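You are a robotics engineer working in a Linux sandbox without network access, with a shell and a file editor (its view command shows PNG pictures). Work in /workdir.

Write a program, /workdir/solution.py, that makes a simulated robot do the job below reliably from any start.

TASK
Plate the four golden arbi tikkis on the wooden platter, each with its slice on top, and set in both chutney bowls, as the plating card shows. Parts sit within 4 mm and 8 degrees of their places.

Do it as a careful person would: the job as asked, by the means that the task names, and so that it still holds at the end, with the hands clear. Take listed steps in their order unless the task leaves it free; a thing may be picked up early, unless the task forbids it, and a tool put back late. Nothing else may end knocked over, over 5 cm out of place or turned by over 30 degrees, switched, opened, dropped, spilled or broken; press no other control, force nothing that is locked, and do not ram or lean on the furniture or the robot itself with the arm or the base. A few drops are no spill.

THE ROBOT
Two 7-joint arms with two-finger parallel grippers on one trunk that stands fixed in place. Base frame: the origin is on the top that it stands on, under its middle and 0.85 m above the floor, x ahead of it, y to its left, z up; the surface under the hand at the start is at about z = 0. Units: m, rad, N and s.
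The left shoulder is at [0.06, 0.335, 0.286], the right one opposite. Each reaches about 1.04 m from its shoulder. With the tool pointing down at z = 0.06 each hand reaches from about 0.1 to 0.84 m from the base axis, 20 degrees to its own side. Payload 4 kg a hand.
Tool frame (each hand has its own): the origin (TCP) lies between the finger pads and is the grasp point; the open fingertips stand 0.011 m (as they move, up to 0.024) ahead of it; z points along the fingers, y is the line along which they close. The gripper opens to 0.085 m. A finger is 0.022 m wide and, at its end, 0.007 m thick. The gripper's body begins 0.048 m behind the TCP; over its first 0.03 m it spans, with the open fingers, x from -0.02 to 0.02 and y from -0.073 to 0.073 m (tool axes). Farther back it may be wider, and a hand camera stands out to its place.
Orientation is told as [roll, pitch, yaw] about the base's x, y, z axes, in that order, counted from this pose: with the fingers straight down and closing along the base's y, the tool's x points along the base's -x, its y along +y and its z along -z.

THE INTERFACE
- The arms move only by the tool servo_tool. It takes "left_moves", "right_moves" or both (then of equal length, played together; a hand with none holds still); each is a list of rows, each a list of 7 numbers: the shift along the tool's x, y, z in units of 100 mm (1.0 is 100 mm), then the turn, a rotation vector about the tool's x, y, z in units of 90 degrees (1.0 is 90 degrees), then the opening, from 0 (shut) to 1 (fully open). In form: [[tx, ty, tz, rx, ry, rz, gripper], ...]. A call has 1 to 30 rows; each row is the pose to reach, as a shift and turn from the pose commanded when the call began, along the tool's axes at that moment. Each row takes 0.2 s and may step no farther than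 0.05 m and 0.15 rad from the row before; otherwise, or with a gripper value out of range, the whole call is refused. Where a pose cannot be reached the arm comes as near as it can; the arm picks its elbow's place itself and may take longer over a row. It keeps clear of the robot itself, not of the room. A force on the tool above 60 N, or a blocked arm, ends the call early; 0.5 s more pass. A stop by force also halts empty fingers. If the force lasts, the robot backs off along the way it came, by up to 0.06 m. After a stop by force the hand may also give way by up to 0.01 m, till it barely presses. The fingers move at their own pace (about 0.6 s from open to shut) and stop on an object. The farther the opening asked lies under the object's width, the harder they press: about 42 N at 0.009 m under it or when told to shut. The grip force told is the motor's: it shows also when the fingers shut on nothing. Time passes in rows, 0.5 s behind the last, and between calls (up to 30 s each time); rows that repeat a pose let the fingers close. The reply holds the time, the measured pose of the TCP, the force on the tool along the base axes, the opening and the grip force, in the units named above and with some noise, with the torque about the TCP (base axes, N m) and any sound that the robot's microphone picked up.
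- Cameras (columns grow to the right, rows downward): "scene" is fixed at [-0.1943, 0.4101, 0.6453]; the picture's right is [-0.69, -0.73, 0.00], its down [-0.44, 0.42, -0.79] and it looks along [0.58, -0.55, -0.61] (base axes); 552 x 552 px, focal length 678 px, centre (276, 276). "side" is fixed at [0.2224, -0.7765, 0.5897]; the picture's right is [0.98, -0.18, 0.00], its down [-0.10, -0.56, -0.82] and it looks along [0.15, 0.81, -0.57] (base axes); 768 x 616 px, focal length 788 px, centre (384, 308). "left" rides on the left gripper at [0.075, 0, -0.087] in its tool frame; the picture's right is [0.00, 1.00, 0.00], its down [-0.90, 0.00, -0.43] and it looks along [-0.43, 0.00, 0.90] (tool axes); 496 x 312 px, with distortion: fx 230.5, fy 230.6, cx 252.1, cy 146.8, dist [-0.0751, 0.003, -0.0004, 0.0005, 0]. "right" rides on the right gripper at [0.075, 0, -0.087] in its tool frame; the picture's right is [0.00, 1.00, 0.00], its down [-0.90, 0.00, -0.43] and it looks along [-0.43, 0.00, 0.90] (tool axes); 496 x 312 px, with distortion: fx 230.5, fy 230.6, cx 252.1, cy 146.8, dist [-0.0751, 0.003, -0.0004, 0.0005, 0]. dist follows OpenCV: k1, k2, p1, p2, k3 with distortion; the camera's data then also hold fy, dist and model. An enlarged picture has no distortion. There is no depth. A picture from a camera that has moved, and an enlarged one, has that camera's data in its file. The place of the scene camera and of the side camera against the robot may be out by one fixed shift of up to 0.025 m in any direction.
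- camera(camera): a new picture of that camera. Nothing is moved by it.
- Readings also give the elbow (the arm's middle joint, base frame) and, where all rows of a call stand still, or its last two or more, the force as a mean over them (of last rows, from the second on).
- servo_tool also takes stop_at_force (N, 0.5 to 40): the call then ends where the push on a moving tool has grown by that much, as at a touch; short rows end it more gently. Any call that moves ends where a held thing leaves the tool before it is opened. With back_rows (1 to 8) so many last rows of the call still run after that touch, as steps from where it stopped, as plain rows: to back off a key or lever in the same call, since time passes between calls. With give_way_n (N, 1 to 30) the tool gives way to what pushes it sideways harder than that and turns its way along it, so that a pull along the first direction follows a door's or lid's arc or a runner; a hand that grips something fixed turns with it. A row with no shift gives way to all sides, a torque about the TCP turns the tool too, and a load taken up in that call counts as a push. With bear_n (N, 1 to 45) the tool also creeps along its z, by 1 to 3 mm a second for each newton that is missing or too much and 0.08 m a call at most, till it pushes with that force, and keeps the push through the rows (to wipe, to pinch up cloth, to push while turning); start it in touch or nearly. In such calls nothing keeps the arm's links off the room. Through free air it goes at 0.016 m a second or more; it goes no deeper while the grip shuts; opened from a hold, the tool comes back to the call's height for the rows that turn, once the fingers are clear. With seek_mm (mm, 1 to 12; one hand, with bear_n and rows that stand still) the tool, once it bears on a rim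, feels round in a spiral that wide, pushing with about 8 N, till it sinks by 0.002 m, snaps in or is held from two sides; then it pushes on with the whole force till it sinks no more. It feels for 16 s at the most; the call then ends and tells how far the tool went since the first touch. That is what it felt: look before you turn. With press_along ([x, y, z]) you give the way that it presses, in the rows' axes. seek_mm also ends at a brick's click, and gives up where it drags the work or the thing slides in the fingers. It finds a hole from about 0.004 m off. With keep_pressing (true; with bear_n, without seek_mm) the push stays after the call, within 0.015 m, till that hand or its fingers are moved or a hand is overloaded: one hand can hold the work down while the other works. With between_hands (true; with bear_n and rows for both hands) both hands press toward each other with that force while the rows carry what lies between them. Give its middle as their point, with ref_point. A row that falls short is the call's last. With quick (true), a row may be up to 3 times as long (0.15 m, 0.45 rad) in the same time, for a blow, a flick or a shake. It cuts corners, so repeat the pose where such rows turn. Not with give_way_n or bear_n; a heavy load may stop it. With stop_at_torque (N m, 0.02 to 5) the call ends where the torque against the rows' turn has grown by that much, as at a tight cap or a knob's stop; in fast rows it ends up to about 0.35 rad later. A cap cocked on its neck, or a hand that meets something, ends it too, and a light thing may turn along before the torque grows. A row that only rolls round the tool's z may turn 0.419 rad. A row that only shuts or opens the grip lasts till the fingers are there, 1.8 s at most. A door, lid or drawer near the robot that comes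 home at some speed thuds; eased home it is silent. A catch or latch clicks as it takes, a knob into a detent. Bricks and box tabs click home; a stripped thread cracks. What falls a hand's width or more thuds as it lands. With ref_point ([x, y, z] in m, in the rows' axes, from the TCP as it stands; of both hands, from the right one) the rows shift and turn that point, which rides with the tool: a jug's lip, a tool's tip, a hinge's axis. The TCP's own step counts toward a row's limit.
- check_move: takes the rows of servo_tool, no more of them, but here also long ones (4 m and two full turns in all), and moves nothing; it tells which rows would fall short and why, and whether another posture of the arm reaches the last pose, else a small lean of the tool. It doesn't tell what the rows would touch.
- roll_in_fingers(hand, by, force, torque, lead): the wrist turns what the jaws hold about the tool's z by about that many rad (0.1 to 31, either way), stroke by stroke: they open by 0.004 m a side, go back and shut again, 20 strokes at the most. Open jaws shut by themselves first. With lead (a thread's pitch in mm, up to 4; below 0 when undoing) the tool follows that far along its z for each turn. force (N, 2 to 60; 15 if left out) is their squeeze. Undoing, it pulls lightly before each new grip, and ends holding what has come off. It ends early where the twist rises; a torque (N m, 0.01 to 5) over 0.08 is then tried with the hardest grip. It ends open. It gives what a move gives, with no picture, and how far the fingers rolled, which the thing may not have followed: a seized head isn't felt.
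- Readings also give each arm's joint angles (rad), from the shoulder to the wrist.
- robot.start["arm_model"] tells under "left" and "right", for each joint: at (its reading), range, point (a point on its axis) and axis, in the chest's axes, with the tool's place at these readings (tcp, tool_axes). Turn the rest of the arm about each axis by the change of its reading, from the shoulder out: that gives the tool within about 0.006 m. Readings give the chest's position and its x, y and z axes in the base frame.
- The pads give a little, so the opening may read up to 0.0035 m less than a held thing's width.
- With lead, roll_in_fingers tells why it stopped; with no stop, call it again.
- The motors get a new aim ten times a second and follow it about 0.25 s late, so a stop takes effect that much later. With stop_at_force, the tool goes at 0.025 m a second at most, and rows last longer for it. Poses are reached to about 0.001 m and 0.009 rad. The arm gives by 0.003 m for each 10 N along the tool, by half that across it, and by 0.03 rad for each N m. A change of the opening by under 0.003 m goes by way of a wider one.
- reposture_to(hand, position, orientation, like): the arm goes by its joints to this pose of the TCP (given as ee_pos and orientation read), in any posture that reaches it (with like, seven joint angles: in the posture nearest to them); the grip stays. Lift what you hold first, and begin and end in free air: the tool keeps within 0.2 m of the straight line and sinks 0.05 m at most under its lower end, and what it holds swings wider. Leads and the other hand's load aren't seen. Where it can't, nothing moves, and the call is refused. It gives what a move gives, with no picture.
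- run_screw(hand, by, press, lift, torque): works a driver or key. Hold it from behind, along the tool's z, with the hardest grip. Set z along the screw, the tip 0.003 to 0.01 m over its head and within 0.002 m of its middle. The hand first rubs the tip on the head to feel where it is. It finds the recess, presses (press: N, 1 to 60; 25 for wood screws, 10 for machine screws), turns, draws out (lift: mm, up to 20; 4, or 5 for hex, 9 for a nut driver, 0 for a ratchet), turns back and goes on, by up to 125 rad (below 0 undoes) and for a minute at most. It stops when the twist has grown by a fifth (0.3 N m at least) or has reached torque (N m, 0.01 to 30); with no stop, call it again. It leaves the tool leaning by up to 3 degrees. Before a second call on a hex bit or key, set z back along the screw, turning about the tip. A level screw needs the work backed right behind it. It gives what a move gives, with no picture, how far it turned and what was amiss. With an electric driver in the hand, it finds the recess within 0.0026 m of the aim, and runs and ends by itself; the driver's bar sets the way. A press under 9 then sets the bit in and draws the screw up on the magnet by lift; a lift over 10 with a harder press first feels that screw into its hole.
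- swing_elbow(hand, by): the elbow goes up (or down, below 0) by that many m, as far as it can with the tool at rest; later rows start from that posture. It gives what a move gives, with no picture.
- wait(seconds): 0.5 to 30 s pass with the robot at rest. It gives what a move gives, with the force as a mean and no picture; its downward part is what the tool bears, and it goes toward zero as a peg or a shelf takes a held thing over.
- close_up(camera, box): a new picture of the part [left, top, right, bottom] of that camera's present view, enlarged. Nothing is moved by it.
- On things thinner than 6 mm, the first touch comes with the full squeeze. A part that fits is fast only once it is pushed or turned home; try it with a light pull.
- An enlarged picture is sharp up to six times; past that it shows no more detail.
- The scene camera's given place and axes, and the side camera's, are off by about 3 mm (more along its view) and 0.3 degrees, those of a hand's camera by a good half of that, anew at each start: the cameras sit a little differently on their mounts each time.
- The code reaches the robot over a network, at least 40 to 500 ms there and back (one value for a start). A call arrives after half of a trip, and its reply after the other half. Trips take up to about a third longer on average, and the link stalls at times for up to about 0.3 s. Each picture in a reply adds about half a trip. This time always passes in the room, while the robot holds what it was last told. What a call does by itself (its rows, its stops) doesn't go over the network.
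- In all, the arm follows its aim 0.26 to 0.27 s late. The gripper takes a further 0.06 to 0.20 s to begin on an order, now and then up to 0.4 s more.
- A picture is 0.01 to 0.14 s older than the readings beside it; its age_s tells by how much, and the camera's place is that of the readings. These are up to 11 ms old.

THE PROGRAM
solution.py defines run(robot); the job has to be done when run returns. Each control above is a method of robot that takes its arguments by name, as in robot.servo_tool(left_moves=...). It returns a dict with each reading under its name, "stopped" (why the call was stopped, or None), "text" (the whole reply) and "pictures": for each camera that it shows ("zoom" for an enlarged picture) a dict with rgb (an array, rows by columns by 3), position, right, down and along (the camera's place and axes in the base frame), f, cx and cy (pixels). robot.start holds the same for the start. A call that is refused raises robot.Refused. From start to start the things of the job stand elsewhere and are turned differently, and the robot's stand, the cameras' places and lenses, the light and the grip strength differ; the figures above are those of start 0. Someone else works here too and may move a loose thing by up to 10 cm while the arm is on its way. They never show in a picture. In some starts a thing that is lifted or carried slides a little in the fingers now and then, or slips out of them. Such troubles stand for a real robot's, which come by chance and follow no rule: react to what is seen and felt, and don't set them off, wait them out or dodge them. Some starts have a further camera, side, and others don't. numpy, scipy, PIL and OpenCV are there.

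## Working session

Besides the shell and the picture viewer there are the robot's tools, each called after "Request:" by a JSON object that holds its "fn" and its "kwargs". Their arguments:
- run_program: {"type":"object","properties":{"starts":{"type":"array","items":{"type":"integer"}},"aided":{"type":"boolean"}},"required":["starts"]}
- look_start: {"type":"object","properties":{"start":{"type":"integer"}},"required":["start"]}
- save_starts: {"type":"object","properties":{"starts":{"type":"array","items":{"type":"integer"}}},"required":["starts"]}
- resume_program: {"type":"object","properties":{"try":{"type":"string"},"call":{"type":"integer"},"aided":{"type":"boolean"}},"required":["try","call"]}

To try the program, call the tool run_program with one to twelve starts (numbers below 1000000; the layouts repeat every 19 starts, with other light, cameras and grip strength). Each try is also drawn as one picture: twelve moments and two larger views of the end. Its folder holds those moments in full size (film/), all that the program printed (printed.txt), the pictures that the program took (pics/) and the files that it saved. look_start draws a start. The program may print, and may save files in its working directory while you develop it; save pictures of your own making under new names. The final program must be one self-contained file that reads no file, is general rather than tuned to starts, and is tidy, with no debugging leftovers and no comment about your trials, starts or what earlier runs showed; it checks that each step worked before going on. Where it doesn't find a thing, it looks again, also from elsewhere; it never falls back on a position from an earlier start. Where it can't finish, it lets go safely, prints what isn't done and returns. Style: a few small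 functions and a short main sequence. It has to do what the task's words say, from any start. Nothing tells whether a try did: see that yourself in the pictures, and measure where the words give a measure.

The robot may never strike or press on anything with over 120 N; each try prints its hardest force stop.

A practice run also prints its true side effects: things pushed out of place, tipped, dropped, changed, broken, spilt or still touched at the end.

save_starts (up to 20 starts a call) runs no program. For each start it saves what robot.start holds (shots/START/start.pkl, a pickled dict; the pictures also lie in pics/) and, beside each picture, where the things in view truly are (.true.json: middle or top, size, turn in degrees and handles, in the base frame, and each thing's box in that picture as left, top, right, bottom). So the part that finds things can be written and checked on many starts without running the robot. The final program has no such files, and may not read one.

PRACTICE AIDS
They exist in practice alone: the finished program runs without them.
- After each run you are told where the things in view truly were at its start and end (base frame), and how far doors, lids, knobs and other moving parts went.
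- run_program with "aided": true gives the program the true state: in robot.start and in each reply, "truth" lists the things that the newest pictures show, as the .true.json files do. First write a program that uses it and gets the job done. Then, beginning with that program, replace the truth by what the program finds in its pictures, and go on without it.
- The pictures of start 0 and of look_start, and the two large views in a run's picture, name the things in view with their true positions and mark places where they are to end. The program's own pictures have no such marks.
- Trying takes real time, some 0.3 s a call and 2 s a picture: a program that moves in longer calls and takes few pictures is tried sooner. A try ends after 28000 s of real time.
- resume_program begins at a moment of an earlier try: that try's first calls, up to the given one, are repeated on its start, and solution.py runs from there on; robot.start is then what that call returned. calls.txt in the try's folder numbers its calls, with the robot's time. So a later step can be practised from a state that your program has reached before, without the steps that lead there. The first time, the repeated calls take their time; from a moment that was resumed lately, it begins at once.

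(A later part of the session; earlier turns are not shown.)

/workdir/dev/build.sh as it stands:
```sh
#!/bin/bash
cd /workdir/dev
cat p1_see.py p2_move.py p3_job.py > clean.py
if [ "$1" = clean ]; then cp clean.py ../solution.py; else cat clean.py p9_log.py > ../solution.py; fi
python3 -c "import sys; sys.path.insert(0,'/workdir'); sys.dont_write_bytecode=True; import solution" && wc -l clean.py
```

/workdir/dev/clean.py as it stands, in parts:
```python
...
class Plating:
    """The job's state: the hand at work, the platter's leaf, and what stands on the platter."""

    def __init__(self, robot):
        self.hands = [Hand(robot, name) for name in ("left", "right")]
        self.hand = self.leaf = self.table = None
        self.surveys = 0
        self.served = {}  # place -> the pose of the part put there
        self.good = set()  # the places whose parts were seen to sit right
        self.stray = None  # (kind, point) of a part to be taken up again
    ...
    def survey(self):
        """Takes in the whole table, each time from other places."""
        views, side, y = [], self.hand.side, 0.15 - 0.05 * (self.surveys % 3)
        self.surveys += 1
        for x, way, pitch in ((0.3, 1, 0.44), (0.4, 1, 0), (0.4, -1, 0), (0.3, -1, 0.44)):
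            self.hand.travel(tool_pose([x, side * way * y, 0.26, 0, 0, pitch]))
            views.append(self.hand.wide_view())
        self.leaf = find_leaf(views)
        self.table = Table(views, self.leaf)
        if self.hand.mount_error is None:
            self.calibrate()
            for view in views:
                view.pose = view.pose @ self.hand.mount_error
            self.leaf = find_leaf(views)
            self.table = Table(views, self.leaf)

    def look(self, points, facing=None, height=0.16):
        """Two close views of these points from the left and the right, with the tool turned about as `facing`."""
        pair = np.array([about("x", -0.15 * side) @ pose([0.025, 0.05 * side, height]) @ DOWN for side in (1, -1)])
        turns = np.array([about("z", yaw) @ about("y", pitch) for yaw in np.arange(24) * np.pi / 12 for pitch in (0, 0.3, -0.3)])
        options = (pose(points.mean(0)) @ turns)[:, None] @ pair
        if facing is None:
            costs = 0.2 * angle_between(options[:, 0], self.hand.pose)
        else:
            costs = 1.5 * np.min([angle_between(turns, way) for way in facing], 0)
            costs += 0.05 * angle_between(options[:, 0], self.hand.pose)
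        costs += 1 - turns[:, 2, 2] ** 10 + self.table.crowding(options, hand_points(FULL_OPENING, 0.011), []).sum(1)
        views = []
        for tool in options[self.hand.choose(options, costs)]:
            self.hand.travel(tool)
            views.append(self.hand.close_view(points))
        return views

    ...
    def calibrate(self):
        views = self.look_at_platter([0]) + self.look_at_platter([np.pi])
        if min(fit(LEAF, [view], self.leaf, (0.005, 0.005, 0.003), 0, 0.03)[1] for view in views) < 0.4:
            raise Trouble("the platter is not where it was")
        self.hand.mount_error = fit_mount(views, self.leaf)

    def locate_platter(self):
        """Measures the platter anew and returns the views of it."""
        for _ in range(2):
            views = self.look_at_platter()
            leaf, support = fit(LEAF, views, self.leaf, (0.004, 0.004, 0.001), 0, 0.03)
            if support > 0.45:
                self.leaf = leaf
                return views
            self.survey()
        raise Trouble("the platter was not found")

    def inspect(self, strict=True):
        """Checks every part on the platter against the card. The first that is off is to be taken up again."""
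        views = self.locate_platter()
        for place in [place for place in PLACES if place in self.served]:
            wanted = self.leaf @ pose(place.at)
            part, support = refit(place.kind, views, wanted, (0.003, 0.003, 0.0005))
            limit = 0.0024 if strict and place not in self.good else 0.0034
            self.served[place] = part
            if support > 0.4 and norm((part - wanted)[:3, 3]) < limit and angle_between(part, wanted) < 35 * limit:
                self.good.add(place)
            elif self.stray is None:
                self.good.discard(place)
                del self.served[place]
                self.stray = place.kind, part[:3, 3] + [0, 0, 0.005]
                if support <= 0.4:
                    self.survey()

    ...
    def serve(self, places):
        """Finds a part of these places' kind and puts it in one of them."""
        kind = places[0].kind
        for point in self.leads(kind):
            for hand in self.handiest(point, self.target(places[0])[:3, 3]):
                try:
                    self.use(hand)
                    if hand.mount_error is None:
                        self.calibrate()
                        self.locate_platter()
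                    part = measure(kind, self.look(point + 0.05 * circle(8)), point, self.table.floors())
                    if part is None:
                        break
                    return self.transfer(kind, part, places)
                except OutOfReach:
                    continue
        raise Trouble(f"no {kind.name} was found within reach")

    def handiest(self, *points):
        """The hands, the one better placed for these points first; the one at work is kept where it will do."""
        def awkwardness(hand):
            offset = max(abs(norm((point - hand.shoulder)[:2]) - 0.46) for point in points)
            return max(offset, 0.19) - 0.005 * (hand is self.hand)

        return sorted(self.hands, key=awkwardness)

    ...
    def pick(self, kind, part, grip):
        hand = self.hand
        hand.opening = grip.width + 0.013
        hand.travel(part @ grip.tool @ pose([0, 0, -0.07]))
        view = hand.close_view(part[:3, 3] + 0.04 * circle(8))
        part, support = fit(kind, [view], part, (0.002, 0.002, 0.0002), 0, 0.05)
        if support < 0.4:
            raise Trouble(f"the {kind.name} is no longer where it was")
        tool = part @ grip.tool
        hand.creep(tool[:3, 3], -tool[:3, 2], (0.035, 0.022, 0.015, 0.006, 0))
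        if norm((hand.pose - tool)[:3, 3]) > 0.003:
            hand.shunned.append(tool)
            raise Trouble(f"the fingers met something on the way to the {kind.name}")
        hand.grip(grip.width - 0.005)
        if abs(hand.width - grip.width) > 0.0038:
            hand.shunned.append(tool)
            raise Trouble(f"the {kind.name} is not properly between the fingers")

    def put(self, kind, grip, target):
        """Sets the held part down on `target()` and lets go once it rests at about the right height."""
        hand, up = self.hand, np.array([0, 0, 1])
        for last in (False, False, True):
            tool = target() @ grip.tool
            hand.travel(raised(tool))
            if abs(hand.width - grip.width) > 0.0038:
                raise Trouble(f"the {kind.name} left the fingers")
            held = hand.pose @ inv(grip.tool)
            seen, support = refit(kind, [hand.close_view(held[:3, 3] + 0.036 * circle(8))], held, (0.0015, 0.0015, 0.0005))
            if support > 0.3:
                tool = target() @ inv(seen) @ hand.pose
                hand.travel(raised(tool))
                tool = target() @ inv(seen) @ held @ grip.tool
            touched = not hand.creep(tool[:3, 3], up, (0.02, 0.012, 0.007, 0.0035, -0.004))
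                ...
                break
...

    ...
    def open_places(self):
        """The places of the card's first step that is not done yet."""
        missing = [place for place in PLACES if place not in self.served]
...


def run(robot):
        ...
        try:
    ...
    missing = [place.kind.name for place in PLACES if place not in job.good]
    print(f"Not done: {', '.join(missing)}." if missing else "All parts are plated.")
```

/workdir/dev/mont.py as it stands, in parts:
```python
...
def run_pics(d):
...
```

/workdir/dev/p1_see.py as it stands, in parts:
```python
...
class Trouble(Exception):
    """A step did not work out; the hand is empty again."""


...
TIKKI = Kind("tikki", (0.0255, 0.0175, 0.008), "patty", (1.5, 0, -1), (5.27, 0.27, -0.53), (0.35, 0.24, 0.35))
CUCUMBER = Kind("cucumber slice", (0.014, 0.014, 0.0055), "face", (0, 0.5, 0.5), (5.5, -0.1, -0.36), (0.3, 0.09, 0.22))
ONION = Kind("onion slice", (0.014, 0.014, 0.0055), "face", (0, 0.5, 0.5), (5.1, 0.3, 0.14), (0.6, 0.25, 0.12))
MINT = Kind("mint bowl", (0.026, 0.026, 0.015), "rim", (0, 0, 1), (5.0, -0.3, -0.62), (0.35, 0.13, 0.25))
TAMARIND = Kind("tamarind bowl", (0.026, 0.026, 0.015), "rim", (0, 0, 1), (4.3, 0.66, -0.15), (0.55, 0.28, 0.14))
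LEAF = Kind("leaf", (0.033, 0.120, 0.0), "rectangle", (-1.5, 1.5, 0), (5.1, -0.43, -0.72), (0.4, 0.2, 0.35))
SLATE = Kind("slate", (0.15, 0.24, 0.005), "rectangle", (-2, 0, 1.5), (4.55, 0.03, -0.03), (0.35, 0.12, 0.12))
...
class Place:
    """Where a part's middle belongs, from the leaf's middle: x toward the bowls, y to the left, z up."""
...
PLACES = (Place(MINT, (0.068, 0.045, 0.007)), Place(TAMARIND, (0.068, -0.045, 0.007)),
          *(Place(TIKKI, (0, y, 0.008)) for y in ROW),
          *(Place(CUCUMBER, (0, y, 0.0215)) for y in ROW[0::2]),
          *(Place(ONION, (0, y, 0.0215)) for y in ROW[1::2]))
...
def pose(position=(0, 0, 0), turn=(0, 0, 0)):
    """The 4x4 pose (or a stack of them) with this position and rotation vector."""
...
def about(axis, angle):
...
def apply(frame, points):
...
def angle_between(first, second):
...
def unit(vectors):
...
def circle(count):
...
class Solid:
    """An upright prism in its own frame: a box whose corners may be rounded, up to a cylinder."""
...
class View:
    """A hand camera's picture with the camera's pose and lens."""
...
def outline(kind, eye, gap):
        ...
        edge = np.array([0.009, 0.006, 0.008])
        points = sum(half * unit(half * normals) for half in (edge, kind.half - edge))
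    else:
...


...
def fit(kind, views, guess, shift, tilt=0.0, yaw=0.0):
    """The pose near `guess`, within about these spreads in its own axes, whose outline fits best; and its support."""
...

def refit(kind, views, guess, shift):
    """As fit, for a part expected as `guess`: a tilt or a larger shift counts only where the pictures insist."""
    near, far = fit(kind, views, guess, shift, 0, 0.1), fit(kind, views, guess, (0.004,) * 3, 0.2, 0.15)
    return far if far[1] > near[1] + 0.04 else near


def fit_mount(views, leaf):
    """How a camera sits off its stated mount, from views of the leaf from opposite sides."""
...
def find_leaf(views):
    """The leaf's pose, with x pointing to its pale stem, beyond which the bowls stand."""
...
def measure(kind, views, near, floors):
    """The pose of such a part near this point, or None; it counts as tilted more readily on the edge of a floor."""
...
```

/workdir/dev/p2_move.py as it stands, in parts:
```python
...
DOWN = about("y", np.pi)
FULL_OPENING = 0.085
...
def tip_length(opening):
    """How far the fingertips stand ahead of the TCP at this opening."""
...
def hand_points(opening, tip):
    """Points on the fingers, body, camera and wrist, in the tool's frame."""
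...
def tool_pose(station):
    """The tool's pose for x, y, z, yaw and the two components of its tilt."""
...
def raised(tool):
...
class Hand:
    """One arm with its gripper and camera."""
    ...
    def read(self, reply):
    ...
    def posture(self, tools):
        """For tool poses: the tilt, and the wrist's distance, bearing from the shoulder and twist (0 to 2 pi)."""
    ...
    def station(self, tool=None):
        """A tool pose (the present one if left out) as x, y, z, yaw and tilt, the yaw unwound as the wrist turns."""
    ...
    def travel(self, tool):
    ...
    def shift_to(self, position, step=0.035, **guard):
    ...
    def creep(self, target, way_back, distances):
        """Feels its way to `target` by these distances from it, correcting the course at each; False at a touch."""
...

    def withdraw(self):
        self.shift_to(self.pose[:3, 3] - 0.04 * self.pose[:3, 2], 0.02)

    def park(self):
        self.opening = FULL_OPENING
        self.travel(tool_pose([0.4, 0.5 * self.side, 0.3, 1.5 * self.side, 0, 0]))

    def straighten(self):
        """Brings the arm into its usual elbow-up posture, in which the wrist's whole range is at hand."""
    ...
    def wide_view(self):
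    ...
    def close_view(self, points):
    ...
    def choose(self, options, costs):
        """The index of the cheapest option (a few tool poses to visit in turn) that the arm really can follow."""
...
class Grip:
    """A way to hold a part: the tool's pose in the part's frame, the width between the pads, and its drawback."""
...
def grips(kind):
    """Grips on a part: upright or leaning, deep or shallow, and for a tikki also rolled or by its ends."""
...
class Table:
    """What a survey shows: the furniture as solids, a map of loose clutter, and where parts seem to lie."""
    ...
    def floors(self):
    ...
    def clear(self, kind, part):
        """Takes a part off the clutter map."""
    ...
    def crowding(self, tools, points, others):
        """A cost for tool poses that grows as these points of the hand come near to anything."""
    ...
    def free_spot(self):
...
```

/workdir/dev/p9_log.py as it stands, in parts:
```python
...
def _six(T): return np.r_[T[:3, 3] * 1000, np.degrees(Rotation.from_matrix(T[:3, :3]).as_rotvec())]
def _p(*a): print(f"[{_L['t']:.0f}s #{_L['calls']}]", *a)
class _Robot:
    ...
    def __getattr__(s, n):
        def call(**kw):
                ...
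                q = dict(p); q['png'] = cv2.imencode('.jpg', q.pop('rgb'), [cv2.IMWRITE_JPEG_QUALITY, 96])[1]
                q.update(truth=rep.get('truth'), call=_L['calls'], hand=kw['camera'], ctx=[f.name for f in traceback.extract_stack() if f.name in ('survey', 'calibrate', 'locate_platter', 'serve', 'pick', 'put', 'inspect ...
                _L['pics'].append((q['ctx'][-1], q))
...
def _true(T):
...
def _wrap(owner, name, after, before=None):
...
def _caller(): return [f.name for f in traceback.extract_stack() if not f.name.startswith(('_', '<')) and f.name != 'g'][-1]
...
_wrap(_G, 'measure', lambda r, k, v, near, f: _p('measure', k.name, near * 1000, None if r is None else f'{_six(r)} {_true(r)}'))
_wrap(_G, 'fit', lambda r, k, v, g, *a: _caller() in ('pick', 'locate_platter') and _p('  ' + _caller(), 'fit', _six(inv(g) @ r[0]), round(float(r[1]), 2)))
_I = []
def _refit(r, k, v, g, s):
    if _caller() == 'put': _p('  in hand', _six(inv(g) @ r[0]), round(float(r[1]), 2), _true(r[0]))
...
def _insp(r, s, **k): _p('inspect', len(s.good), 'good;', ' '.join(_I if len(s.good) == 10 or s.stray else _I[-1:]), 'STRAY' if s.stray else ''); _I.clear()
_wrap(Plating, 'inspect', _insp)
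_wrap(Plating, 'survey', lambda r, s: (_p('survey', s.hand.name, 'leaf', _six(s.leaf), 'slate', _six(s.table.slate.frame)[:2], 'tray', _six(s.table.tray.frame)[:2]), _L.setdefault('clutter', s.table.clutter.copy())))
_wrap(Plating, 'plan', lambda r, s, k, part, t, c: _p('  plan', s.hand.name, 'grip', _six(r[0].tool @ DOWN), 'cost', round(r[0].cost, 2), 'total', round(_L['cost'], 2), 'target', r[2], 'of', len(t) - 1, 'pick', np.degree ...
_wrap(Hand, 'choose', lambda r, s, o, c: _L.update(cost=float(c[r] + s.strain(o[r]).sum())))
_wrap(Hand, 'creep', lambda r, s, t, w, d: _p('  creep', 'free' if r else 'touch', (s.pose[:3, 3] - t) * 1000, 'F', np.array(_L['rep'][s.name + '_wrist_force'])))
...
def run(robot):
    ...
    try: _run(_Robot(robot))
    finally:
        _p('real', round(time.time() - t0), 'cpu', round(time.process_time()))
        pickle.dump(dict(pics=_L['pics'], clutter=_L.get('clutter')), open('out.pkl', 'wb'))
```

```bash
cd /workdir/dev; cp -r /workdir/dev /workdir/dev_bak1 2>/dev/null; python3 - <<'E'
import re
def sub(f,a,b):
    s=open(f).read(); assert s.count(a)==1,(f,a,s.count(a)); open(f,'w').write(s.replace(a,b))
sub('p1_see.py','''    """A step did not work out; the hand is empty again."""''','''    """A step did not work out."""''')
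sub('p1_see.py',"points = sum(half * unit(half * normals) for half in (edge, kind.half - edge))","points = sum(half * unit(half * normals) for half in (edge, kind.half - edge)) + [0, 0, 0.001]")
sub('p1_see.py','''def refit(kind, views, guess, shift):
    """As fit, for a part expected as `guess`: a tilt or a larger shift counts only where the pictures insist."""
    near, far = fit(kind, views, guess, shift, 0, 0.1), fit(kind, views, guess, (0.004,) * 3, 0.2, 0.15)
    return far if far[1] > near[1] + 0.04 else near
''','''def fit_plated(kind, views, guess):
    """As fit, for a part on the platter: a tilt or another height counts only where the pictures insist."""
    near = fit(kind, views, guess, (0.003, 0.003, 0.0005), 0, 0.1)
    far = fit(kind, views, guess, (0.004, 0.004, 0.004), 0.2, 0.15)
    return far if far[1] > near[1] + 0.04 else near


def fit_held(kind, view, guess):
    """As fit, for a part in the fingers: one view tells its depth poorly, so it keeps the height of `guess`."""
    part, support = fit(kind, [view], guess, (0.003, 0.002, 0.003), 0, 0.1)
    ray = part[:3, 3] - view.pose[:3, 3]
    return pose(ray * (guess[2, 3] - part[2, 3]) / ray[2]) @ part, support
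''')
sub('p2_move.py','''    def withdraw(self):
        self.shift_to(self.pose[:3, 3] - 0.04 * self.pose[:3, 2], 0.02)

    def park(self):
        self.opening = FULL_OPENING
        self.travel(tool_pose([0.4, 0.5 * self.side, 0.3, 1.5 * self.side, 0, 0]))
''','''    def holds(self, width):
        return abs(self.width - width) < 0.0038

    def let_go(self):
        self.grip(min(self.width + 0.01, FULL_OPENING))
        self.shift_to(self.pose[:3, 3] - 0.04 * self.pose[:3, 2], 0.02)
        self.opening = FULL_OPENING

    def park(self):
        tool = tool_pose([0.4, 0.5 * self.side, 0.3, 1.5 * self.side, 0, 0])
        if norm((tool - self.pose)[:3, 3]) > 0.02:
            self.travel(tool)
''')
E
cat > p3_job.py <<'E'


# ---------------------------------------------------------------- the job

class Plating:
    """The job's state: the hand at work, the platter's leaf, and what stands on the platter."""

    def __init__(self, robot):
        self.hands = [Hand(robot, name) for name in ("left", "right")]
        self.hand, self.leaf, self.table, self.surveys = self.hands[0], None, None, 0
        self.served = {}  # place -> the pose of the part put there
        self.good = set()  # the places whose parts were seen to sit right
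        self.stray = None  # (kind, point) of a part to be taken up again
        self.carried = None  # (kind, grip, former pose) of the part in the fingers

    def use(self, hand):
        self.hands[1 - self.hands.index(hand)].park()
        self.hand = hand
        hand.straighten()

    def open_places(self):
        """The places of the card's first step that is not done yet."""
        missing = [place for place in PLACES if place not in self.served]
        return [place for place in missing if place.kind is missing[0].kind]

    def marks(self, place):
        """The poses that a part must be near to: its place and, for a slice, the top of the tikki as it lies."""
        marks = [self.leaf @ pose(place.at)]
        below = Place(TIKKI, (*place.at[:2], TIKKI.half[2]))
        if below != place and below in self.served:
            marks.append(pose([*(self.served[below] - marks[0])[:2, 3], 0]) @ marks[0])
        return marks

    def target(self, place):
        return np.mean(self.marks(place), 0)

    def plated(self):
        return [Solid(part, place.kind.half, place.kind.half[1]) for place, part in self.served.items()]

    def survey(self):
        """Takes in the whole table, each time from other places."""
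        views, side, y = [], self.hand.side, 0.15 - 0.05 * (self.surveys % 3)
        self.surveys += 1
        for x, way, pitch in ((0.3, 1, 0.44), (0.4, 1, 0), (0.4, -1, 0), (0.3, -1, 0.44)):
            self.hand.travel(tool_pose([x, side * way * y, 0.26, 0, 0, pitch]))
            views.append(self.hand.wide_view())
        self.leaf = find_leaf(views)
        self.table = Table(views, self.leaf)
        if self.hand.mount_error is None:
            self.calibrate()
            for view in views:
                view.pose = view.pose @ self.hand.mount_error
            self.leaf = find_leaf(views)
            self.table = Table(views, self.leaf)

    def look(self, points, facing=None, height=0.16):
        """Two close views of these points from the left and the right, with the tool turned about as `facing`."""
        pair = np.array([about("x", -0.15 * side) @ pose([0.025, 0.05 * side, height]) @ DOWN for side in (1, -1)])
        turns = np.array([about("z", yaw) @ about("y", pitch) for yaw in np.arange(24) * np.pi / 12 for pitch in (0, 0.3, -0.3)])
        options = (pose(points.mean(0)) @ turns)[:, None] @ pair
        if facing is None:
            costs = 0.2 * angle_between(options[:, 0], self.hand.pose)
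        else:
            costs = 1.5 * np.min([angle_between(turns, way) for way in facing], 0)
            costs += 0.05 * angle_between(options[:, 0], self.hand.pose)
        costs += 1 - turns[:, 2, 2] ** 10 + self.table.crowding(options, hand_points(FULL_OPENING, 0.011), []).sum(1)
        views = []
        for tool in options[self.hand.choose(options, costs)]:
            self.hand.travel(tool)
            views.append(self.hand.close_view(points))
        return views

    def look_at_platter(self, turns=(0, np.pi)):
        corners = apply(self.leaf, list(product((-0.048, 0.105), (-0.135, 0.135), [0.01])))
        return self.look(corners, self.leaf @ about("z", np.array(turns)), 0.18)

    def calibrate(self):
        views = self.look_at_platter([0]) + self.look_at_platter([np.pi])
        if min(fit(LEAF, [view], self.leaf, (0.005, 0.005, 0.003), 0, 0.03)[1] for view in views) < 0.4:
            raise Trouble("the platter is not where it was")
        self.hand.mount_error = fit_mount(views, self.leaf)

    def locate_platter(self):
        """Measures the platter anew and returns the views of it."""
        views = self.look_at_platter()
        leaf, support = fit(LEAF, views, self.leaf, (0.004, 0.004, 0.001), 0, 0.03)
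        if support < 0.45:
            raise Trouble("the platter is not where it was")
        self.leaf = leaf
        return views

    def inspect(self, strict):
        """Checks every part on the platter against the card. The first that is off is to be taken up again."""
        views = self.locate_platter()
        for place in [place for place in PLACES if place in self.served]:
            marks = self.marks(place)
            part, support = fit_plated(place.kind, views, marks[0])
            error = max(*(norm((part - mark)[:3, 3]) for mark in marks), angle_between(part, marks[0]) / 35)
            self.served[place] = part
            if support > 0.4 and error < (0.0025 if strict and place not in self.good else 0.0034):
                self.good.add(place)
            elif self.stray is None:
                self.good.discard(place)
                del self.served[place]
                self.stray = place.kind, part[:3, 3]
                if support <= 0.4:
                    self.survey()

    def leads(self, kind):
        if self.stray and self.stray[0] is kind:
            point, self.stray = self.stray[1], None
            yield point + [0, 0, 0.005]
        for again in (False, True):
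            if again:
                self.survey()
            yield from self.table.leads(kind, [part[:3, 3] for place, part in self.served.items() if place.kind is kind])

    def handiest(self, *points):
        """The hands, the one better placed for these points first; the one at work is kept where it will do."""
        def awkwardness(hand):
            offset = max(abs(norm((point - hand.shoulder)[:2]) - 0.46) for point in points)
            return max(offset, 0.19) - 0.005 * (hand is self.hand)

        return sorted(self.hands, key=awkwardness)

    def find(self, places):
        """Finds a part of these places' kind and a hand for it, and returns the plan for moving it."""
        kind = places[0].kind
        for point in self.leads(kind):
            for hand in self.handiest(point, self.target(places[0])[:3, 3]):
                try:
                    self.use(hand)
                    if hand.mount_error is None:
                        self.calibrate()
                        self.locate_platter()
                    part = measure(kind, self.look(point + 0.05 * circle(8)), point, self.table.floors())
                    if part is None:
                        break
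                    return self.plan(kind, part, places)
                except OutOfReach:
                    continue
        raise Trouble(f"no {kind.name} was found within reach")

    def plan(self, kind, part, places):
        """The best grip, the part's pose turned to suit it, its place (None: a spot for regripping) and its end pose."""
        self.table.clear(kind, part)
        targets = np.array([*map(self.target, places), pose([*self.table.free_spot(), 2 * SLATE.half[2] + kind.half[2]])])
        drawbacks = [abs(place.at[1]) + 5 * min(norm((target - part)[:2, 3]), 0.05) for place, target in zip(places, targets)]
        spins = about("z", np.arange(0, 2 * np.pi, np.pi if kind is TIKKI else np.pi / 12))
        starts, ends = part @ spins, (targets[:, None] @ spins).reshape(-1, 4, 4)
        ways, options, costs = list(grips(kind)), [], []
        for grip in ways:
            picks, puts, tip = starts @ grip.tool, ends @ grip.tool, tip_length(grip.width)
            options.append(np.stack(np.broadcast_arrays(picks[:, None], puts[None]), 2))
            costs.append(grip.cost + np.repeat(drawbacks + [1.8], len(spins))
                         + self.table.crowding(picks, hand_points(grip.width + 0.012, tip), self.plated())[:, None]
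                         + self.table.crowding(puts, hand_points(grip.width + 0.008, tip), self.plated()))
        options, costs = np.array(options), np.array(costs)
        twists = self.hand.posture(options)[3]
        costs += 0.05 * (np.abs(twists[..., 0] - self.hand.posture(self.hand.pose)[3]) + np.abs(twists[..., 1] - twists[..., 0]))
        way, start, end = np.unravel_index(self.hand.choose(options.reshape(-1, 2, 4, 4), costs.ravel()), costs.shape)
        return ways[way], starts[start], [*places, None][end // len(spins)], ends[end]

    def serve(self, places):
        """Takes a part of these places' kind to one of them, or to a free spot on the slate for a better grip."""
        kind = places[0].kind
        grip, part, place, end = self.find(places)
        self.pick(kind, part, grip)
        if place:
            self.plate(place, inv(self.target(place)) @ end)
        else:
            self.lower(end)
            self.stray = kind, end[:3, 3]
        self.carried = None
        self.hand.let_go()

    def pick(self, kind, part, grip):
        hand = self.hand
        hand.opening = grip.width + 0.013
        arrived = hand.travel(part @ grip.tool @ pose([0, 0, -0.07]))
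        part, support = fit(kind, [hand.close_view(part[:3, 3] + 0.04 * circle(8))], part, (0.002, 0.002, 0.0002), 0, 0.05)
        if arrived and support < 0.4:
            raise Trouble(f"the {kind.name} is no longer where it was")
        tool = part @ grip.tool
        if arrived:
            hand.creep(tool[:3, 3], -tool[:3, 2], (0.035, 0.022, 0.015, 0.006, 0))
        if norm((hand.pose - tool)[:3, 3]) < 0.003:
            hand.grip(grip.width - 0.005)
        if not hand.holds(grip.width):
            hand.shunned.append(tool)
            raise Trouble(f"the fingers did not get hold of the {kind.name}")
        self.carried = kind, Grip(inv(part) @ hand.pose, grip.width, grip.cost), part

    def lower(self, end):
        """Lowers the carried part to this pose till it touches; True if it then rests at about the right height."""
        hand, (kind, grip, _) = self.hand, self.carried
        if not (hand.travel(raised(end @ grip.tool)) and hand.holds(grip.width)):
            return False
        held = hand.pose @ inv(grip.tool)
        seen, support = fit_held(kind, hand.close_view(held[:3, 3] + 0.036 * circle(8)), held)
        tool = end @ inv(seen if support > 0.3 else held) @ hand.pose
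        hand.travel(raised(tool))
        touched = not hand.creep(tool[:3, 3], np.array([0, 0, 1]), (0.02, 0.012, 0.007, 0.0035, -0.005))
        return touched and hand.holds(grip.width) and abs(hand.pose[2, 3] - tool[2, 3]) < 0.005

    def plate(self, place, spin):
        """Lowers the carried part onto its place, measuring the platter anew where there is doubt."""
        kind, grip, _ = self.carried
        self.hand.travel(raised(self.target(place) @ spin @ grip.tool))
        for doubt in (fit(LEAF, [self.hand.wide_view()], self.leaf, (0.001, 0.001, 0.001))[1] < 0.2, True):
            if not self.hand.holds(grip.width):
                raise Trouble(f"the {kind.name} left the fingers")
            if doubt:
                self.locate_platter()
            if self.lower(self.target(place) @ spin):
                self.served[place] = self.target(place)
                return
        raise Trouble(f"the {kind.name} does not come to rest in its place")

    def empty_hand(self):
        """Frees the hand after a setback; a part that it still holds goes back to where it was taken from."""
        if self.carried and self.hand.holds(self.carried[1].width):
            self.lower(self.carried[2])
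        self.carried = None
        self.hand.let_go()


def run(robot):
    job, fresh, setbacks = Plating(robot), True, 0
    for move in range(40):
        try:
            job.use(job.hand)
            if fresh:
                job.survey()
                fresh = False
            job.inspect(strict=move < 20)
            if not job.open_places():
                break
            job.serve(job.open_places())
        except (Trouble, robot.Refused) as trouble:
            print(f"Setback: {trouble}.")
            job.empty_hand()
            fresh, setbacks = True, setbacks + 1
            if setbacks > 12:
                break
    job.hand.park()
    missing = [place.kind.name for place in PLACES if place not in job.good]
    print(f"Not done: {', '.join(missing)}." if missing else "All parts are plated.")
E
python3 - <<'E'
def sub(f,a,b):
    s=open(f).read(); assert s.count(a)==1,(f,a,s.count(a)); open(f,'w').write(s.replace(a,b))
f='p9_log.py'
sub(f,"('survey', 'calibrate', 'locate_platter', 'serve', 'pick', 'put', 'inspect')","('survey', 'calibrate', 'locate_platter', 'find', 'pick', 'plate', 'lower', 'inspect')")
sub(f,"_caller() in ('pick', 'locate_platter') and","(_caller() in ('pick', 'plate') or _caller() == 'locate_platter' and (r[1] < 0.6 or norm((r[0] - g)[:3, 3]) > 0.0015)) and")
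s=open(f).read()
a=s.index('def _refit'); b=s.index("_wrap(Plating, 'inspect'")
s=s[:a]+'''_wrap(_G, 'fit_held', lambda r, k, v, g: _p('  in hand', _six(inv(g) @ r[0]), round(float(r[1]), 2), _true(r[0])))
_wrap(_G, 'fit_plated', lambda r, k, v, g: _I.append((norm((inv(g) @ r[0])[:3, 3]), f'{k.name[:3]}{_six(inv(g) @ r[0])}{r[1]:.2f}')))
def _insp(r, s, **k): _p('inspect', len(s.good), 'good;', ' '.join(t for _, t in (_I if len(s.good) == 10 or s.stray else sorted(_I)[-1:])), 'STRAY' if s.stray else ''); _I.clear()
'''+s[b:]
a=s.index("_wrap(Plating, 'plan'"); b=s.index("_wrap(Hand, 'choose'")
s=s[:a]+'''_wrap(Plating, 'plan', lambda r, s, k, part, pl: _p('  plan', s.hand.name, 'grip', _six(r[0].tool @ DOWN), 'cost', round(r[0].cost, 2), 'total', round(_L['cost'], 2), 'place', r[2] and r[2].at[1], 'pick', np.degrees(s.hand.station(r[1] @ r[0].tool)[3:]), 'put', np.degrees(s.hand.station(r[3] @ r[0].tool)[3:])))
'''+s[b:]
s=s.replace("    finally:\n","    finally:\n        for _ in range(0): pass\n").replace("        for _ in range(0): pass\n","")
open(f,'w').write(s)
E
./build.sh; cat > ev_hand2.py <<'E'
import sys; from mont import *
from clean import *
np.set_printoptions(precision=1,suppress=True,linewidth=200)
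o=run_pics(sys.argv[1])
M={'left':pose(np.array([1.1,-2.1,2])/1000,np.radians([.1,.2,.1])),'right':pose(np.array([.7,-.1,-.5])/1000,np.radians([0,.1,.1]))}
K={'gold':TIKKI,'cucu':CUCUMBER,'onio':ONION,'mint':MINT,'tama':TAMARIND}
for n,p in o['pics']:
    if n=='put':
        v=View(p); v.pose=v.pose@M[p['hand']]
        t=max([t for t in p['truth'] if t['name'][:4] in K],key=lambda t:t['centre'][2]); k=K[t['name'][:4]]
        g=pose(t['centre'],[0,0,np.radians(t['yaw'])])
        r,s=fit_held(k,v,g); print(p['call'],p['hand'],k.name,(r-g)[:3,3]*1000,round(s,2),'yaw err',np.degrees(Rotation.from_matrix((inv(g)@r)[:3,:3]).as_rotvec()[2]).round(1))
E
python3 ev_hand2.py runs/012_start1
```

```text
813 clean.py
42 left mint bowl [ 1.3 -1.1  0. ] 0.46 yaw err -0.0
71 left tamarind bowl [ 1.5 -0.4  0. ] 0.51 yaw err -0.0
111 left tamarind bowl [1.8 0.9 0. ] 0.48 yaw err -0.0
165 right tikki [-0.4 -1.1  0. ] 0.73 yaw err -0.8
195 right tikki [0.7 0.3 0. ] 0.74 yaw err -0.1
224 right tikki [0.1 0.1 0. ] 0.76 yaw err -0.2
254 right tikki [-0.5 -1.   0. ] 0.75 yaw err -0.0
285 left tikki [1.  0.7 0. ] 0.72 yaw err -0.9
314 left tikki [0.8 0.7 0. ] 0.71 yaw err -0.2
347 right cucumber slice [ 0.3 -1.1  0. ] 0.67 yaw err 0.0
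360 right cucumber slice [ 0.6 -0.9  0. ] 0.67 yaw err 0.0
373 right cucumber slice [ 0.2 -1.3  0. ] 0.67 yaw err 0.0
403 left cucumber slice [1.4 1.  0. ] 0.64 yaw err -0.0
416 left cucumber slice [1.  0.7 0. ] 0.64 yaw err 0.0
429 left cucumber slice [1.2 1.7 0. ] 0.63 yaw err 0.0
458 left cucumber slice [1.5 0.5 0. ] 0.76 yaw err 0.0
487 left onion slice [0.4 0.5 0. ] 0.8 yaw err 0.0
516 left onion slice [1.2 1.  0. ] 0.71 yaw err -0.0
```

Request:
{"fn": "run_program", "kwargs": {"starts": [0,15], "aided": true}}

```text
start 0: the program ran to its end; ended at 1614 s after 915 calls; force stops 0; side effects: none; picture: runs/013_start0/film.png
truly, at the start (base frame, m): wooden platter middle [0.27, -0.065, 0.019], turned -90.0 degrees; golden tikki middle [0.42, 0.017, 0.022], turned -6.0 degrees; golden tikki middle [0.42, -0.049, 0.022], turned 7.0 degrees; golden tikki middle [0.434, -0.241, 0.022], turned 2.0 degrees; golden tikki middle [0.427, -0.318, 0.014], turned 44.0 degrees; cucumber slice middle [0.206, 0.116, 0.016], turned -117.0 degrees; onion slice middle [0.466, 0.181, 0.013], turned 167.0 degrees; cucumber slice middle [0.286, 0.139, 0.016], turned -170.0 degrees; onion slice middle [0.346, 0.101, 0.016], turned -112.0 degrees; mint chutney bowl middle [0.26, -0.332, 0.015], turned 179.0 degrees; tamarind chutney bowl middle [0.193, -0.241, 0.025], turned 157.0 degrees; curled dried red chilli middle [0.443, -0.364, 0.007], turned -90.0 degrees; small black clay pot middle [0.51, -0.423, 0.042], turned -122.0 degrees; smallest raw taro slice middle [0.536, -0.348, 0.004], turned -90.0 degrees; raw taro slice middle [0.576, -0.342, 0.007], turned -91.0 degrees; plating card middle [0.583, -0.065, 0.133], turned -90.0 degrees
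truly, at the end (base frame, m): wooden platter middle [0.27, -0.065, 0.019], turned -90.0 degrees; golden tikki middle [0.42, 0.017, 0.022], turned -6.0 degrees; golden tikki middle [0.42, -0.049, 0.022], turned 7.0 degrees; golden tikki middle [0.434, -0.241, 0.022], turned 2.0 degrees; golden tikki middle [0.427, -0.318, 0.014], turned 44.0 degrees; cucumber slice middle [0.206, 0.116, 0.016], turned -117.0 degrees; onion slice middle [0.466, 0.181, 0.013], turned 167.0 degrees; cucumber slice middle [0.286, 0.139, 0.016], turned -170.0 degrees; onion slice middle [0.346, 0.101, 0.016], turned -112.0 degrees; mint chutney bowl middle [0.305, -0.02, 0.035], turned -166.0 degrees; tamarind chutney bowl middle [0.145, -0.236, 0.023], turned 103.0 degrees; hob's higher key middle [0.4, 0.475, 0.058], slid to -0.0 (shut 0.0, open 0.002); hob's lower key middle [0.4, 0.525, 0.058], slid to -0.0 (shut 0.0, open 0.002); enamelled steel kadai middle [0.574, 0.575, 0.104], turned -90.0 degrees; small black clay pot middle [0.51, -0.423, 0.042], turned -122.0 degrees; hob's power key middle [0.4, 0.675, 0.058], slid to -0.0 (shut 0.0, open 0.002)
truly, parts that move: hob's lower key slides from 0 (shut) to 2 (open) mm: -0 at the start, -0 to -0 on the way, -0 at the end; hob's higher key slides from 0 (shut) to 2 (open) mm: -0 at the start, -0 to -0 on the way, -0 at the end; hob's power key slides from 0 (shut) to 2 (open) mm: -0 at the start, -0 to -0 on the way, -0 at the end
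9s #753] survey right leaf [237.2 -65.3  28.    0.    0.   -0.1] slate [330.1 -65.3] tray [ 419.8 -115.7]
[1284s #758] measure tamarind bowl [ 456. -348.   24.] None
[1293s #763] measure tamarind bowl [ 332. -350.   24.] None
[1303s #765] reposture right [ 0.4  0.1 -0.1  1.7  0.   1.3  1.6]
[1309s #770] measure tamarind bowl [ 432. -334.   24.] None
[1316s #775] measure tamarind bowl [ 358. -360.   24.] None
Setback: no tamarind bowl was found within reach.
[1327s #779] reposture right [ 0.4  0.1 -0.1  1.7  0.   1.3  1.6]
[1337s #787] survey right leaf [236.9 -65.4  28.    0.    0.    0.1] slate [330.7 -65.3] tray [ 419.7 -115.7]
[1348s #792] inspect 1 good; min[ 0.   0.2 -0.1  0.   0.  -0. ]0.59 
[1357s #797] measure tamarind bowl [ 456. -356.   24.] None
[1365s #802] measure tamarind bowl [ 332. -356.   24.] None
[1375s #804] reposture right [ 0.4  0.1 -0.2  1.7  0.   1.3  1.6]
[1381s #809] measure tamarind bowl [ 358. -366.   24.] None
[1391s #814] measure tamarind bowl [ 420. -114.   24.] None
[1405s #822] survey right leaf [237.1 -65.6  28.    0.    0.   -0.1] slate [330.1 -65.5] tray [ 420.1 -115.7]
[1422s #827] measure tamarind bowl [ 456. -352.   24.] None
[1434s #832] measure tamarind bowl [ 330. -352.   24.] None
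[1443s #837] measure tamarind bowl [ 434. -336.   24.] None
[1452s #842] measure tamarind bowl [ 356. -362.   24.] None
Setback: no tamarind bowl was found within reach.
[1471s #853] survey right leaf [237.4 -65.9  28.    0.    0.   -0. ] slate [329.8 -65.3] tray [ 419.9 -115.9]
[1484s #858] inspect 1 good; min[ 0.1  0.3 -0.1  0.   0.   0. ]0.60 
[1494s #863] measure tamarind bowl [ 458. -350.   24.] None
[1503s #868] measure tamarind bowl [ 332. -350.   24.] None
[1515s #870] reposture right [ 0.4  0.1 -0.2  1.7  0.   1.3  1.6]
[1521s #875] measure tamarind bowl [ 442. -328.   24.] None
[1532s #880] measure tamarind bowl [310. 278.  24.] None
[1548s #888] survey right leaf [237.2 -65.4  28.    0.    0.    0. ] slate [329.5 -65.1] tray [ 419.9 -115.5]
[1565s #894] measure tamarind bowl [ 456. -354.   24.] None
[1574s #899] measure tamarind bowl [ 330. -354.   24.] None
[1584s #901] reposture right [ 0.4  0.1 -0.1  1.7  0.   1.3  1.6]
[1589s #906] measure tamarind bowl [ 356. -366.   24.] None
[1601s #911] measure tamarind bowl [320. 200.  24.] None
Setback: no tamarind bowl was found within reach.
Not done: tamarind bowl, tikki, tikki, tikki, tikki, cucumber slice, cucumber slice, onion slice, onion slice.
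[1614s #915] real 2824 cpu 456

start 15: the program ran to its end; ended at 541 s after 361 calls; force stops 0; side effects: none; picture: runs/013_start15/film.png
truly, at the start (base frame, m): wooden platter middle [0.214, 0.023, 0.019], turned 46.0 degrees; golden tikki middle [0.42, 0.117, 0.022], turned -6.0 degrees; golden tikki middle [0.42, 0.051, 0.022], turned 7.0 degrees; golden tikki middle [0.41, -0.081, 0.022], turned -64.0 degrees; golden tikki middle [0.405, -0.239, 0.008], turned 80.0 degrees; cucumber slice middle [0.234, 0.232, 0.016], turned -54.0 degrees; onion slice middle [0.456, 0.287, 0.011], turned -104.0 degrees; cucumber slice middle [0.296, 0.201, 0.016], turned -35.0 degrees; onion slice middle [0.415, 0.22, 0.016], turned -90.0 degrees; mint chutney bowl middle [0.32, -0.155, 0.025], turned -90.0 degrees; tamarind chutney bowl middle [0.232, -0.224, 0.02], turned 62.0 degrees; plating card middle [0.583, 0.035, 0.133], turned -90.0 degrees; coriander powder cup middle [0.357, 0.346, 0.018], turned -90.0 degrees; red chilli powder cup middle [0.29, 0.333, 0.018], turned -90.0 degrees; small black clay pot middle [0.51, -0.323, 0.042], turned -122.0 degrees; curled dried red chilli middle [0.451, -0.275, 0.007], turned -60.0 degrees
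truly, at the end (base frame, m): wooden platter middle [0.214, 0.023, 0.019], turned 47.0 degrees; golden tikki middle [0.258, 0.023, 0.036], turned -46.0 degrees; golden tikki middle [0.217, -0.02, 0.036], turned -46.0 degrees; golden tikki middle [0.299, 0.067, 0.036], turned -43.0 degrees; golden tikki middle [0.177, -0.064, 0.036], turned 137.0 degrees; cucumber slice middle [0.258, 0.021, 0.05], turned -68.0 degrees; onion slice middle [0.298, 0.065, 0.05], turned -164.0 degrees; cucumber slice middle [0.177, -0.063, 0.05], turned -33.0 degrees; onion slice middle [0.216, -0.021, 0.05], turned -134.0 degrees; mint chutney bowl middle [0.158, 0.014, 0.035], turned -103.0 degrees; tamarind chutney bowl middle [0.221, 0.08, 0.035], turned 80.0 degrees; hob's higher key middle [0.4, 0.575, 0.058], slid to -0.0 (shut 0.0, open 0.002); hob's lower key middle [0.4, 0.625, 0.058], slid to -0.0 (shut 0.0, open 0.002); boiled oval cream arbi middle [0.354, -0.624, 0.04]; wooden tikki presser middle [0.28, -0.485, 0.058], turned -90.0 degrees; dry mango powder cup middle [0.356, 0.42, 0.018], turned -90.0 degrees
truly, parts that move: hob's higher key slides from 0 (shut) to 2 (open) mm: -0 at the start, -0 to -0 on the way, -0 at the end; hob's lower key slides from 0 (shut) to 2 (open) mm: -0 at the start, -0 to -0 on the way, -0 at the end
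 yaw -35.0 tilt 0
[397s #272]   plan right grip [ 0.   0.  21.2  0.  -0.   0. ] cost 0.33 total 0.91 place 0.0885 pick [-60.  -0.  -0.] put [-58.6  -0.   -0. ]
[402s #274]   pick fit [-0.  0.  0.  0.  0.  0.] 0.76
[410s #279]   creep free [-0.2 -1.3  0.5] F [ 0.2  0.3 -0.6]
[411s #280]   grip 23.0 -> 26.5 11.2
[414s #282]   plate fit [-0.   0.   0.3  0.   0.   0. ] 0.35
[416s #284]   in hand [ 0.8 -1.   0.  -0.   0.   0. ] 0.69 | true cucumber  err [-0.4 -0.1  0.8] yaw -33.0 tilt 0
[424s #290]   creep touch [ 0.1  0.4 -0.2] F [-0.8 -0.4  1.5]
[430s #297] inspect 8 good; tik[ 1.3 -1.3  0.1  0.   0.   1.4]0.77 
[446s #303] measure onion slice [414. 218.  24.] [415.1 220.   14.9   0.    0.    0. ] | true onion sli err [ 0.1 -0.  -1.1] yaw -90.0 tilt 0
[446s #304]   plan left grip [ 0.   0.  21.2  0.  -0.   0. ] cost 0.33 total 0.97 place 0.0295 pick [90.  0. -0.] put [46.4  0.  -0. ]
[450s #306]   pick fit [ 0.3 -0.2 -0.   0.   0.   0. ] 0.79
[458s #311]   creep free [-0.4  0.6 -0.3] F [ 0.5 -0.9  0.3]
[459s #312]   grip 23.0 -> 26.9 11.2
[462s #314]   plate fit [-1.   0.3  0.3  0.   0.   0. ] 0.36
[464s #316]   in hand [ 1.1 -0.   0.  -0.   0.  -0. ] 0.76 | true onion sli err [ 1.8  0.5 -0.9] yaw -134.0 tilt 0
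[472s #322]   creep touch [ 0.3 -0.2 -0.9] F [0.  0.5 1. ]
[481s #329] inspect 9 good; tik[ 1.2 -1.4 -0.1  0.   0.   0.4]0.77 
[492s #334] measure onion slice [452. 284.  24.] [456.4 286.6  10.6 -26.8   0.2   3.2] | true onion sli err [ 0.4 -0.4 -0.4] yaw -104.0 tilt 25
[492s #335]   plan left grip [ 0.   0.  21.2  0.  -0.   0. ] cost 0.33 total 1.07 place -0.0885 pick [ 93.2 -26.8  -0.5] put [31.5  0.  -0. ]
[499s #337]   pick fit [ 0.7 -0.  -0.  -0.   0.   0. ] 0.78
[507s #342]   creep free [ 0.3  0.5 -0.5] F [0.7 0.  0.6]
[508s #343]   grip 23.0 -> 26.8 11.3
[512s #345]   plate fit [ 0.1  0.9 -0.   0.   0.   0. ] 0.2
[514s #347]   in hand [ 1.  -0.5 -0.   0.   0.   0. ] 0.71 | true onion sli err [ 1.7  0.7 -0.5] yaw -165.0 tilt 3
[521s #353]   creep touch [-0.   0.9 -0.7] F [0.  0.5 0.9]
[531s #360] inspect 10 good; min[-0.6 -0.4 -0.2  0.   0.   0. ]0.68 tam[-1.3 -1.  -0.3  0.   0.   0. ]0.70 tik[-0.3 -0.4  0.   0.   0.   0.8]0.75 tik[ 0.2 -0.9 -0.1  0.   0.  -2.9]0.75 tik[ 0.1 -1.   0.3  0.   0.  -2.2]0.76 tik[ 1.2 -1.4  0.   0.   0.   0.3]0.73 cuc[ 0.8 -0.6 -0.4  0.   0.   0. ]0.78 cuc[-0.2  0.  -0.3  0.   0.   0. ]0.77 oni[ 0.9  1.  -0.5  0.   0.   0. ]0.78 oni[ 1.4 -0.2 -0.3  0.   0.   0. ]0.75 
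All parts are plated.
[541s #361] real 928 cpu 81
```

```bash
cd /workdir; head -60 runs/013_start0/printed.txt | cut -c1-220
```

```text
[32s #20] mount [-0.7 -0.6  0.1  0.1 -0.  -0.1]
[32s #20] survey left leaf [237.6 -67.   28.    0.    0.   -0.1] slate [331.5 -67. ] tray [ 420.1 -116.9]
[42s #25] inspect 0 good;  
[50s #30] measure mint bowl [ 260. -332.   24.] [ 260.3 -332.6   14.8    0.     0.     0. ] | true mint chut err [ 0.3 -0.6 -0.2] yaw 179.0 tilt 0
[50s #31]   plan left grip [ 0.   0.  20.4  0.  -0.   0. ] cost 0.0 total 0.32 place 0.045 pick [75.  0. -0.] put [89.9  0.  -0. ]
[55s #33]   pick fit [-0.3 -0.   0.1  0.   0.   0. ] 0.72
[62s #38]   creep free [-0.5  0.1  0.2] F [-0.2  0.2  0.5]
[63s #39]   grip 47.0 -> 50.5 10.3
[66s #41]   plate fit [ 0.3  0.6 -0.   0.   0.  -0. ] 0.18
[78s #48]   in hand [-1.  0. -0. -0. -0.  0.] 0.48 | true mint chut err [ 0.  -2.2 -0.1] yaw -166.0 tilt 0
[87s #54]   creep touch [-0.6 -0.2 -0.7] F [-0.4 -0.7  0.3]
[88s #55]   grip 60.5 -> 60.7 0.0
[96s #61] inspect 1 good; min[ 0.3  0.4 -0.4  0.   0.  -0. ]0.70 
[106s #67] measure tamarind bowl [ 190. -244.   24.] [ 193.5 -242.    24.4    1.4   -1.     0.3] | true tamarind  err [ 0.5 -1.  -0.6] yaw 157.0 tilt 0
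[106s #68]   plan left grip [ 0.   0.  20.4  0.  -0.   0. ] cost 0.0 total 0.33 place -0.045 pick [75.3  1.4 -0.9] put [89.9  0.  -0. ]
[111s #70]   pick fit [0.  0.3 0.1 0.  0.  0. ] 0.64
[119s #75]   creep free [0.2 0.1 0. ] F [ 0.2  0.1 -0.5]
[120s #76]   grip 47.0 -> 51.1 11.9
[122s #77] STOPPED stopped in row 7 (left hand): the held thing left the tool; the commanded pose is now the measured one
[122s #77] SHORT plate left [ 273.2 -146.9  100.9 1499.     8.3   -9.6] [ 305.5 -111.3  100.  1570.5    3.4   -3.4] [ 1.1  0.7 -0.1  1.5  0.1  0.9  0.4]
[122s #78]   plate fit [-0.6 -0.6  0.1  0.   0.  -0. ] 0.29
Setback: the tamarind bowl left the fingers.
[135s #88] survey left leaf [237.7 -67.   28.    0.    0.   -0.1] slate [331.1 -67.1] tray [ 419.9 -117.1]
[143s #93] inspect 1 good; min[ 0.1  0.3 -0.3  0.   0.  -0. ]0.58 
[168s #106] mount [-0.9  1.4  0.5 -0.  -0.  -0. ]
[181s #116] measure tamarind bowl [ 456. -354.   24.] None
[188s #121] measure tamarind bowl [ 330. -352.   24.] None
[194s #126] measure tamarind bowl [ 434. -338.   24.] None
[201s #131] measure tamarind bowl [ 356. -364.   24.] None
[216s #140] survey right leaf [237.4 -65.3  28.    0.    0.    0. ] slate [329.9 -65.3] tray [ 419.9 -115.9]
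[216s #141]   check: right hand would fall short: row 3, 4, 5, 8, 9 (row 3: joint 6, 7 at its end (1 is at the shoulder); short by 
[216s #142]   check: right hand would fall short: row 3, 4, 5 (row 3: joint 6, 7 at its end (1 is at the shoulder); short by 0.018 
[228s #147] measure tamarind bowl [ 456. -340.   24.] None
[235s #152] measure tamarind bowl [ 332. -350.   24.] None
[246s #154] reposture right [ 0.4  0.1 -0.1  1.7  0.   1.3  1.6]
[246s #155]   check: right hand would fall short: row 3 (row 3: joint 6 at its end (1 is at the shoulder); short by 0.01 m and 0.0 
[246s #156]   check: right hand would fall short: row 3 (row 3: joint 6 at its end (1 is at the shoulder); short by 0.01 m and 0.0 
[252s #161] measure tamarind bowl [308. 278.  24.] None
[259s #166] measure tamarind bowl [326. 214.  24.] None
Setback: no tamarind bowl was found within reach.
[274s #176] survey right leaf [237.2 -65.5  28.    0.    0.    0. ] slate [330.1 -65.2] tray [ 419.6 -115.6]
[282s #181] inspect 1 good; min[ 0.1  0.3 -0.3  0.   0.   0. ]0.57 
[290s #186] measure tamarind bowl [ 456. -356.   24.] None
[296s #191] measure tamarind bowl [ 332. -356.   24.] None
[304s #193] reposture right [ 0.4  0.1 -0.1  1.7  0.   1.3  1.6]
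[309s #198] measure tamarind bowl [ 420. -114.   24.] None
[317s #203] measure tamarind bowl [318. 200.  24.] None
[330s #211] survey right leaf [237.5 -65.6  28.    0.    0.   -0. ] slate [330.2 -65.5] tray [ 420.  -115.7]
[342s #216] measure tamarind bowl [ 456. -352.   24.] None
[349s #221] measure tamarind bowl [ 332. -354.   24.] None
[356s #223] reposture right [ 0.4  0.1 -0.2  1.7  0.   1.3  1.6]
[363s #228] measure tamarind bowl [272. 246.  24.] None
[372s #233] measure tamarind bowl [ 434. -336.   24.] None
Setback: no tamarind bowl was found within reach.
[381s #237] reposture right [ 0.4  0.1 -0.2  1.7  0.   1.3  1.6]
[390s #245] survey right leaf [237.1 -65.6  28.    0.    0.   -0. ] slate [330.1 -65.5] tray [ 419.9 -115.8]
[399s #250] inspect 1 good; min[ 0.   0.3 -0.2  0.   0.   0. ]0.59 
[408s #255] measure tamarind bowl [ 446. -340.   24.] None
[415s #260] measure tamarind bowl [ 332. -350.   24.] None
[422s #262] reposture right [ 0.4  0.1 -0.1  1.7  0.   1.3  1.6]
```

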